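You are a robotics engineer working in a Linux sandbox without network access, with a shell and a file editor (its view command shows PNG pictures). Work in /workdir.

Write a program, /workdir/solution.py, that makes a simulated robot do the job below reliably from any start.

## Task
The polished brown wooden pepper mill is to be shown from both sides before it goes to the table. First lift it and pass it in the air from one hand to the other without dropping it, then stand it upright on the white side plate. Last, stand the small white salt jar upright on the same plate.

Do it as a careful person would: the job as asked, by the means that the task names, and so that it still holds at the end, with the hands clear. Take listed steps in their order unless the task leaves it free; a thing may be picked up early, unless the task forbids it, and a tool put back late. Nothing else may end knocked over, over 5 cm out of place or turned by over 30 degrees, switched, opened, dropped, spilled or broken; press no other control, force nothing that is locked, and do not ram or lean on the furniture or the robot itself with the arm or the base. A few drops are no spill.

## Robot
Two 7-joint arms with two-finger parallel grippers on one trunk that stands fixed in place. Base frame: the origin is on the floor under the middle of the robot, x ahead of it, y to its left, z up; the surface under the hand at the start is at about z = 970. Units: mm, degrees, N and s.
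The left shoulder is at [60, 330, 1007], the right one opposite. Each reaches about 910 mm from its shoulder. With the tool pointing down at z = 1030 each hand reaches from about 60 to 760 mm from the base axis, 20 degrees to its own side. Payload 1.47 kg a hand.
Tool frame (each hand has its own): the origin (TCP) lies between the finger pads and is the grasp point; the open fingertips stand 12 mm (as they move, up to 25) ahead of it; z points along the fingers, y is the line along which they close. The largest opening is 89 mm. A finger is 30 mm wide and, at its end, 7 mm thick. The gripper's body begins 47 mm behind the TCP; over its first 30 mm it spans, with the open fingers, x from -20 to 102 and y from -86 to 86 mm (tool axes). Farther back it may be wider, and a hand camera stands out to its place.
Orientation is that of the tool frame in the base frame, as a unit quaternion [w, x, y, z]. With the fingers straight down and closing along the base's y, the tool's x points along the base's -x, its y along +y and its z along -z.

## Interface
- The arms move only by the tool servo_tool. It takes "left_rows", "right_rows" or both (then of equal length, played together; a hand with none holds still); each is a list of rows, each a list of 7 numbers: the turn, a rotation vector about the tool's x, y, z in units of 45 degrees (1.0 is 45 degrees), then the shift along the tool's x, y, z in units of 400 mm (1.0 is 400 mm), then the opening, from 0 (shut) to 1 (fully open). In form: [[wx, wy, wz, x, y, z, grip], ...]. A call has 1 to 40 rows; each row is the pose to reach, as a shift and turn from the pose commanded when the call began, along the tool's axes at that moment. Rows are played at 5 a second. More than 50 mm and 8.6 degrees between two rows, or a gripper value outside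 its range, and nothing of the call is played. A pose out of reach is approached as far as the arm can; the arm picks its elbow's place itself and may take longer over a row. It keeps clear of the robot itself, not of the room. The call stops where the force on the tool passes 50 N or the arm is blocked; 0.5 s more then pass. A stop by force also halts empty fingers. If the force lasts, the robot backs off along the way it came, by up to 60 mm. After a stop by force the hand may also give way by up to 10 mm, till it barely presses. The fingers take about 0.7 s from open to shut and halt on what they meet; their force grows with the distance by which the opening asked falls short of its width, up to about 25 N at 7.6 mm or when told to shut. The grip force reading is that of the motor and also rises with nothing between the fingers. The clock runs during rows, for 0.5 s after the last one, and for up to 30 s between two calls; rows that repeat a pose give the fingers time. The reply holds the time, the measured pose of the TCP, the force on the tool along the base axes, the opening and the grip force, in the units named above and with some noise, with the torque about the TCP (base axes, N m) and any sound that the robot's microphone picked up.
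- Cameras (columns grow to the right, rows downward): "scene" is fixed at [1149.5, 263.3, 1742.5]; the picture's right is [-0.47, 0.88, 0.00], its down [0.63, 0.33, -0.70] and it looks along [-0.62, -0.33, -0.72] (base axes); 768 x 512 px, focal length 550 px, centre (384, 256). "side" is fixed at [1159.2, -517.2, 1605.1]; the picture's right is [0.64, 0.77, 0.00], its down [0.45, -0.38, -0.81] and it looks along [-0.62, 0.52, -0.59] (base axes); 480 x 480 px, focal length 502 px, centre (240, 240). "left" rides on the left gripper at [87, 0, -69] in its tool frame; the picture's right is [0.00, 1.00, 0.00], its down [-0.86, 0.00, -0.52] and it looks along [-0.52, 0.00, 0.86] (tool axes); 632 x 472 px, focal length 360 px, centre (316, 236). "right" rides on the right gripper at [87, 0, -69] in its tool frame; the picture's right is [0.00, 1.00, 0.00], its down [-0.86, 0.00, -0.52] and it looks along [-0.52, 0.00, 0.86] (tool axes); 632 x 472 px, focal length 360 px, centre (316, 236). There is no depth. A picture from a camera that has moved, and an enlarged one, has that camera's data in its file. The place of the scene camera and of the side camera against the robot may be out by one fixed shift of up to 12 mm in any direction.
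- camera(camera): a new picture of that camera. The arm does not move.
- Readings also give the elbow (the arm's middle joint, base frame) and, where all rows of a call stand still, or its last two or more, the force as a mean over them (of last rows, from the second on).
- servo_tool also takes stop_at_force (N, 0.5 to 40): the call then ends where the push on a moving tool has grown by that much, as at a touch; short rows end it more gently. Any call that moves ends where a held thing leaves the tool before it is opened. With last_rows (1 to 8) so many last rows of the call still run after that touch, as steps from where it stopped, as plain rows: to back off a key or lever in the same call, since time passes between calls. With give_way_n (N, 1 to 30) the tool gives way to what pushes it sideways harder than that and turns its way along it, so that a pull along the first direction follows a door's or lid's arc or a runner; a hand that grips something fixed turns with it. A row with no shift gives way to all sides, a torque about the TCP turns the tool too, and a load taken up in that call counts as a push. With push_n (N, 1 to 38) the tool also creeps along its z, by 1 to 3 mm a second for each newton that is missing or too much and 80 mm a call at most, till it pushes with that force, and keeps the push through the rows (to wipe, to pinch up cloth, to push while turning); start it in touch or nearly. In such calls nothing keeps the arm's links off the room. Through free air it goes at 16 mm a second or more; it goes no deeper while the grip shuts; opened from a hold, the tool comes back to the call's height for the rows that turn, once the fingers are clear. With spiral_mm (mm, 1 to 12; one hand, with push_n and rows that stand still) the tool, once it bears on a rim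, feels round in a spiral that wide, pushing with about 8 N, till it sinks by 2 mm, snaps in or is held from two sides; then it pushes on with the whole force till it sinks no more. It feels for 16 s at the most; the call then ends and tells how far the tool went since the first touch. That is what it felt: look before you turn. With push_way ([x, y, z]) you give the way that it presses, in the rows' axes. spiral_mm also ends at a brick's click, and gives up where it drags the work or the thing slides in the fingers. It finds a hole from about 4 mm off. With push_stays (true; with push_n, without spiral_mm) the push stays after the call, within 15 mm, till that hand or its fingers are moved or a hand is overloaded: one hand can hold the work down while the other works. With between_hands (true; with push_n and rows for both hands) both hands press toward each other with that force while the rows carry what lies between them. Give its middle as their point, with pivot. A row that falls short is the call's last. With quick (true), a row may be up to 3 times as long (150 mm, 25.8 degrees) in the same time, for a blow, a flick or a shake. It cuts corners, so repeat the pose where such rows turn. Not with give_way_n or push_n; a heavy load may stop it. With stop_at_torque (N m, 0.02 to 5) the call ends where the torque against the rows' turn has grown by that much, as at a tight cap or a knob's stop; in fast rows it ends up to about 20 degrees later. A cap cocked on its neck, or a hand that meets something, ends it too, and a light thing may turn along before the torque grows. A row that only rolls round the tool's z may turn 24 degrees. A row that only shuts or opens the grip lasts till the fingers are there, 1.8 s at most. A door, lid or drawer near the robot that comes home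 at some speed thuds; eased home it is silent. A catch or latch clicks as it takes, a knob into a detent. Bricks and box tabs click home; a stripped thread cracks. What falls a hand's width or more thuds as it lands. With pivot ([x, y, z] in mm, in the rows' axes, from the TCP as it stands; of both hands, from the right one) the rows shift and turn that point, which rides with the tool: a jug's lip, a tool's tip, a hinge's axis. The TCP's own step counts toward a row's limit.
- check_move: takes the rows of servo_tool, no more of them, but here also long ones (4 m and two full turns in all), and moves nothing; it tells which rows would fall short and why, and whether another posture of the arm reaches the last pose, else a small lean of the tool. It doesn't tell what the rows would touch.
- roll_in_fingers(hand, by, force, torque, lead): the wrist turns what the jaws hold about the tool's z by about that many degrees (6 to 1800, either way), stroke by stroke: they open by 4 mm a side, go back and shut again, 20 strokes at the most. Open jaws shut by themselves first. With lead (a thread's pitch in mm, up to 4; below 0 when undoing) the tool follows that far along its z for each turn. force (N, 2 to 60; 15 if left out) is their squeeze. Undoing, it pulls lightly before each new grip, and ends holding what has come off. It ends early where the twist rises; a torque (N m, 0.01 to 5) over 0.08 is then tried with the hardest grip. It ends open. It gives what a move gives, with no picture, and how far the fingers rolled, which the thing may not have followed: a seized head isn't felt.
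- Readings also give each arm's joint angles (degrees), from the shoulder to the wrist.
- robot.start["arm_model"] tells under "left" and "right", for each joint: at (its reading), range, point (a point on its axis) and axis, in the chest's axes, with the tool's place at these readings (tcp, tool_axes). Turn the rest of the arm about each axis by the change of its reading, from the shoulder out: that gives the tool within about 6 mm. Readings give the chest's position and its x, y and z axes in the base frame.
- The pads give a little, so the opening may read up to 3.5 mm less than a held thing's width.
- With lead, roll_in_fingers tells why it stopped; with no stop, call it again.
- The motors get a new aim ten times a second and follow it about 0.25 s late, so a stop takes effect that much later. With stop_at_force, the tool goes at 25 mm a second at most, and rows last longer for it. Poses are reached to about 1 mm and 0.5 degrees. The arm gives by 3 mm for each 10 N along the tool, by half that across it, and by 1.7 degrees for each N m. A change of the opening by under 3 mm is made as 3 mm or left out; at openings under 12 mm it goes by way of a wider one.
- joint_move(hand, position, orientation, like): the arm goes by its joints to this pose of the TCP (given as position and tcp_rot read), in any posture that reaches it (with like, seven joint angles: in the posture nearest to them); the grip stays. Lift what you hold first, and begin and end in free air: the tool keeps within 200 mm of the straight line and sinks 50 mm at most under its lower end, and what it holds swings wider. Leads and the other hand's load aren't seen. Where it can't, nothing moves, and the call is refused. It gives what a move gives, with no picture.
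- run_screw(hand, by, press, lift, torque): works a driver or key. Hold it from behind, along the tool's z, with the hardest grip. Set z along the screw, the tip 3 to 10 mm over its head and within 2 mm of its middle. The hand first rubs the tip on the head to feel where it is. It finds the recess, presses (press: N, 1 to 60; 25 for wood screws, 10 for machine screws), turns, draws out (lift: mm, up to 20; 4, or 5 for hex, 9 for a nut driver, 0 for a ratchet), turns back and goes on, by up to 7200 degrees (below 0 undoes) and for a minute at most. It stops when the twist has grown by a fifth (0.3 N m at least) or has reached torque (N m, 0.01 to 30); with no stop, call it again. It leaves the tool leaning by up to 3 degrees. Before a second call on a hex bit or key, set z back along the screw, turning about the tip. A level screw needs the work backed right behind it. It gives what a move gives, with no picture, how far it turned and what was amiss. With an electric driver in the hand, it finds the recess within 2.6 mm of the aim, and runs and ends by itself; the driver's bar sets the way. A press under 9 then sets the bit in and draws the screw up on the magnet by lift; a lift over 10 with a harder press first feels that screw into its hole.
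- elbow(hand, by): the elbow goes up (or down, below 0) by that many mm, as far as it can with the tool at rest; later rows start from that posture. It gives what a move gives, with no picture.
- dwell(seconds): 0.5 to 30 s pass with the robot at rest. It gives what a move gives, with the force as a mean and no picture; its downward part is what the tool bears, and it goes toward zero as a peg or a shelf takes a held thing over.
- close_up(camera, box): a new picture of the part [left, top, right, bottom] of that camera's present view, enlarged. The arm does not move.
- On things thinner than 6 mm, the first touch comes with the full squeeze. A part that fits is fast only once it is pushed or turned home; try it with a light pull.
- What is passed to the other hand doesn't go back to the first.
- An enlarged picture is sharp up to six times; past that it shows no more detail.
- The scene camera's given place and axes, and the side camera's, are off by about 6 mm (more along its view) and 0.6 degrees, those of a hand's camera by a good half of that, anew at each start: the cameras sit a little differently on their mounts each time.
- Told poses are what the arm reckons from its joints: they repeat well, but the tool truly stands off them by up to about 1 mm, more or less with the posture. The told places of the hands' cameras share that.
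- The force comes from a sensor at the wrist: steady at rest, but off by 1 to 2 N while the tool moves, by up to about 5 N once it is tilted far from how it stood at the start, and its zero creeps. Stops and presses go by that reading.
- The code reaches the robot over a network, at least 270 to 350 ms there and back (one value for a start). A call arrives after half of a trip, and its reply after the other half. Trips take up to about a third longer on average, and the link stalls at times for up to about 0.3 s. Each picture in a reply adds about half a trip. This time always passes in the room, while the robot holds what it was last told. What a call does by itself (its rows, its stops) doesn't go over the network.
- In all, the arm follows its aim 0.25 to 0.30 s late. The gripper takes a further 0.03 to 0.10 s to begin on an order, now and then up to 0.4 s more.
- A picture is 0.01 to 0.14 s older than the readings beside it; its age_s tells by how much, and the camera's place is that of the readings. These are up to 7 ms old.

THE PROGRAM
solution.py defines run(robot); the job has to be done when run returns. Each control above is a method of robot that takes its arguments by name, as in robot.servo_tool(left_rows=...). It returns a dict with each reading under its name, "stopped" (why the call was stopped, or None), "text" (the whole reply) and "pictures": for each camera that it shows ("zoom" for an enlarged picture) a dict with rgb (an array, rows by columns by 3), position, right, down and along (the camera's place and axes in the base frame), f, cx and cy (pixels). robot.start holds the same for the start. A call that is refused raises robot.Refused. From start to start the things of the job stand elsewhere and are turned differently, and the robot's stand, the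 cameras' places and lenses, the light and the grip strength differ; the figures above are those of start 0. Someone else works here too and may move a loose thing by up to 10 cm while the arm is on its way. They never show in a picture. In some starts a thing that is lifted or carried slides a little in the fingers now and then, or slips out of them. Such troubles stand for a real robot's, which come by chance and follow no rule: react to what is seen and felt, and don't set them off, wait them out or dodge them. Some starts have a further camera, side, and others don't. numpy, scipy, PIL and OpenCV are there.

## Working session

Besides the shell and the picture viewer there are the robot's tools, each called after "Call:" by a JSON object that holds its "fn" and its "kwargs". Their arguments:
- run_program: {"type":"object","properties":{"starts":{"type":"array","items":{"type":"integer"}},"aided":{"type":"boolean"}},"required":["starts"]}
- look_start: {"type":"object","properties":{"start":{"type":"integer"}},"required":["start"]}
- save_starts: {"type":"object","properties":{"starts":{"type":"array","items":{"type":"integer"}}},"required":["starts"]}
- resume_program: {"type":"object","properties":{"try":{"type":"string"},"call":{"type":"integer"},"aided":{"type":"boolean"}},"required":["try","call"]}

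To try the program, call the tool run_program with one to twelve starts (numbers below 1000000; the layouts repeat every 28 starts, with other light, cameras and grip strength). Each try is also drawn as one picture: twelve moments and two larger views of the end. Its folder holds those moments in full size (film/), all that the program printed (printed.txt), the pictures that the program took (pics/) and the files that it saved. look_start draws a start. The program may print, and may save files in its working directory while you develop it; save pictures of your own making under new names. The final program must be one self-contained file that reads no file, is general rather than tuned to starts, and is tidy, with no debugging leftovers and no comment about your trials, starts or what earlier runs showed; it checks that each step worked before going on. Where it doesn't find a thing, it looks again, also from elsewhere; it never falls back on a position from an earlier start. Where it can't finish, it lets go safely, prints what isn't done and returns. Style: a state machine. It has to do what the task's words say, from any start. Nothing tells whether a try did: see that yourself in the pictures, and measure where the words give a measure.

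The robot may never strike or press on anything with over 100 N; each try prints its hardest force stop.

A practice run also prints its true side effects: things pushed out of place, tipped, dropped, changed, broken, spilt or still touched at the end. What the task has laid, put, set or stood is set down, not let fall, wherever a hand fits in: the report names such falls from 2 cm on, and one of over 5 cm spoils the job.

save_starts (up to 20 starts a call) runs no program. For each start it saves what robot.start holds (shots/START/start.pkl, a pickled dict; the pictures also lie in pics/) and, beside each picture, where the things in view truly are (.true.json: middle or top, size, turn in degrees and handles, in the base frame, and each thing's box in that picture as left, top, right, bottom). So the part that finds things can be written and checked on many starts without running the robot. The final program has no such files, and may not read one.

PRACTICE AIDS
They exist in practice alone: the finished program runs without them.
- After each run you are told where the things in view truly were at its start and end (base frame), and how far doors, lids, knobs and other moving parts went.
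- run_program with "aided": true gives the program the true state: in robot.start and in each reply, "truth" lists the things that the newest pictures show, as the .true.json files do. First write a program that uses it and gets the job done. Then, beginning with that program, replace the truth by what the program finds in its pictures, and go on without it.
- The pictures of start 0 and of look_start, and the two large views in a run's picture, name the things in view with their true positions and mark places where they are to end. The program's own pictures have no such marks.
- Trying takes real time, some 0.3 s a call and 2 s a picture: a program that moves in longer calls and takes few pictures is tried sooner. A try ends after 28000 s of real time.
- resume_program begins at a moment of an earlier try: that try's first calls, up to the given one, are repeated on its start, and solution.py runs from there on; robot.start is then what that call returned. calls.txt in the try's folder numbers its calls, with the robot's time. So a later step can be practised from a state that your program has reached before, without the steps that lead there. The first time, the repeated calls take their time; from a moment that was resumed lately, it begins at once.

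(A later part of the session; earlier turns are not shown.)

View /tmp/final_sheet0.png

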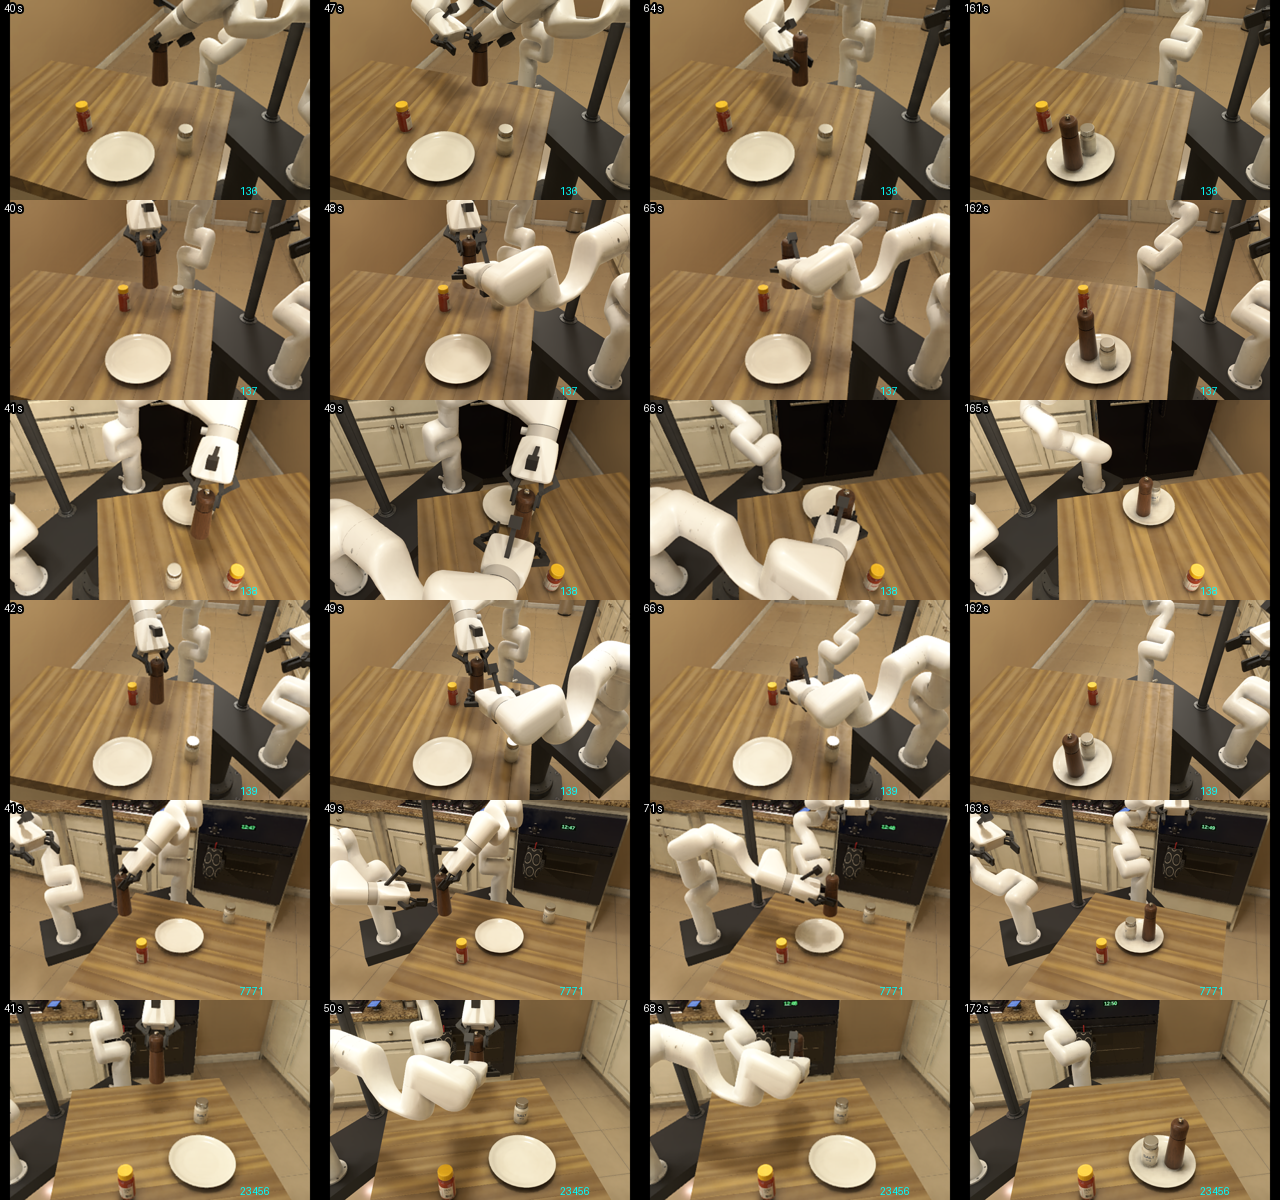

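View /tmp/final_sheet1.png

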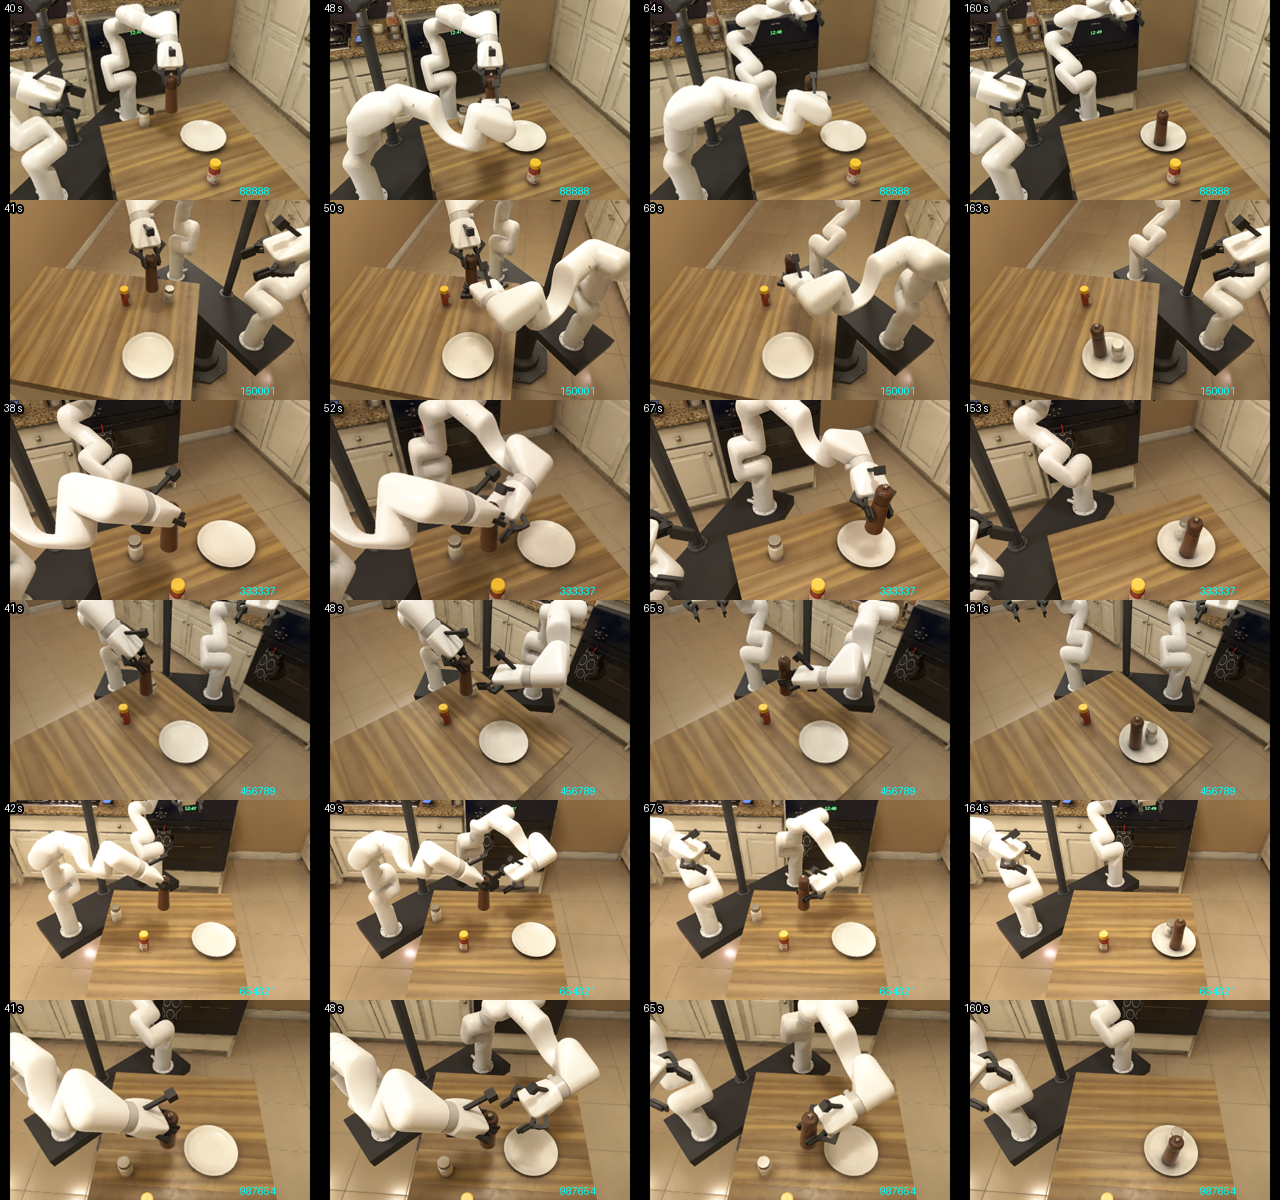

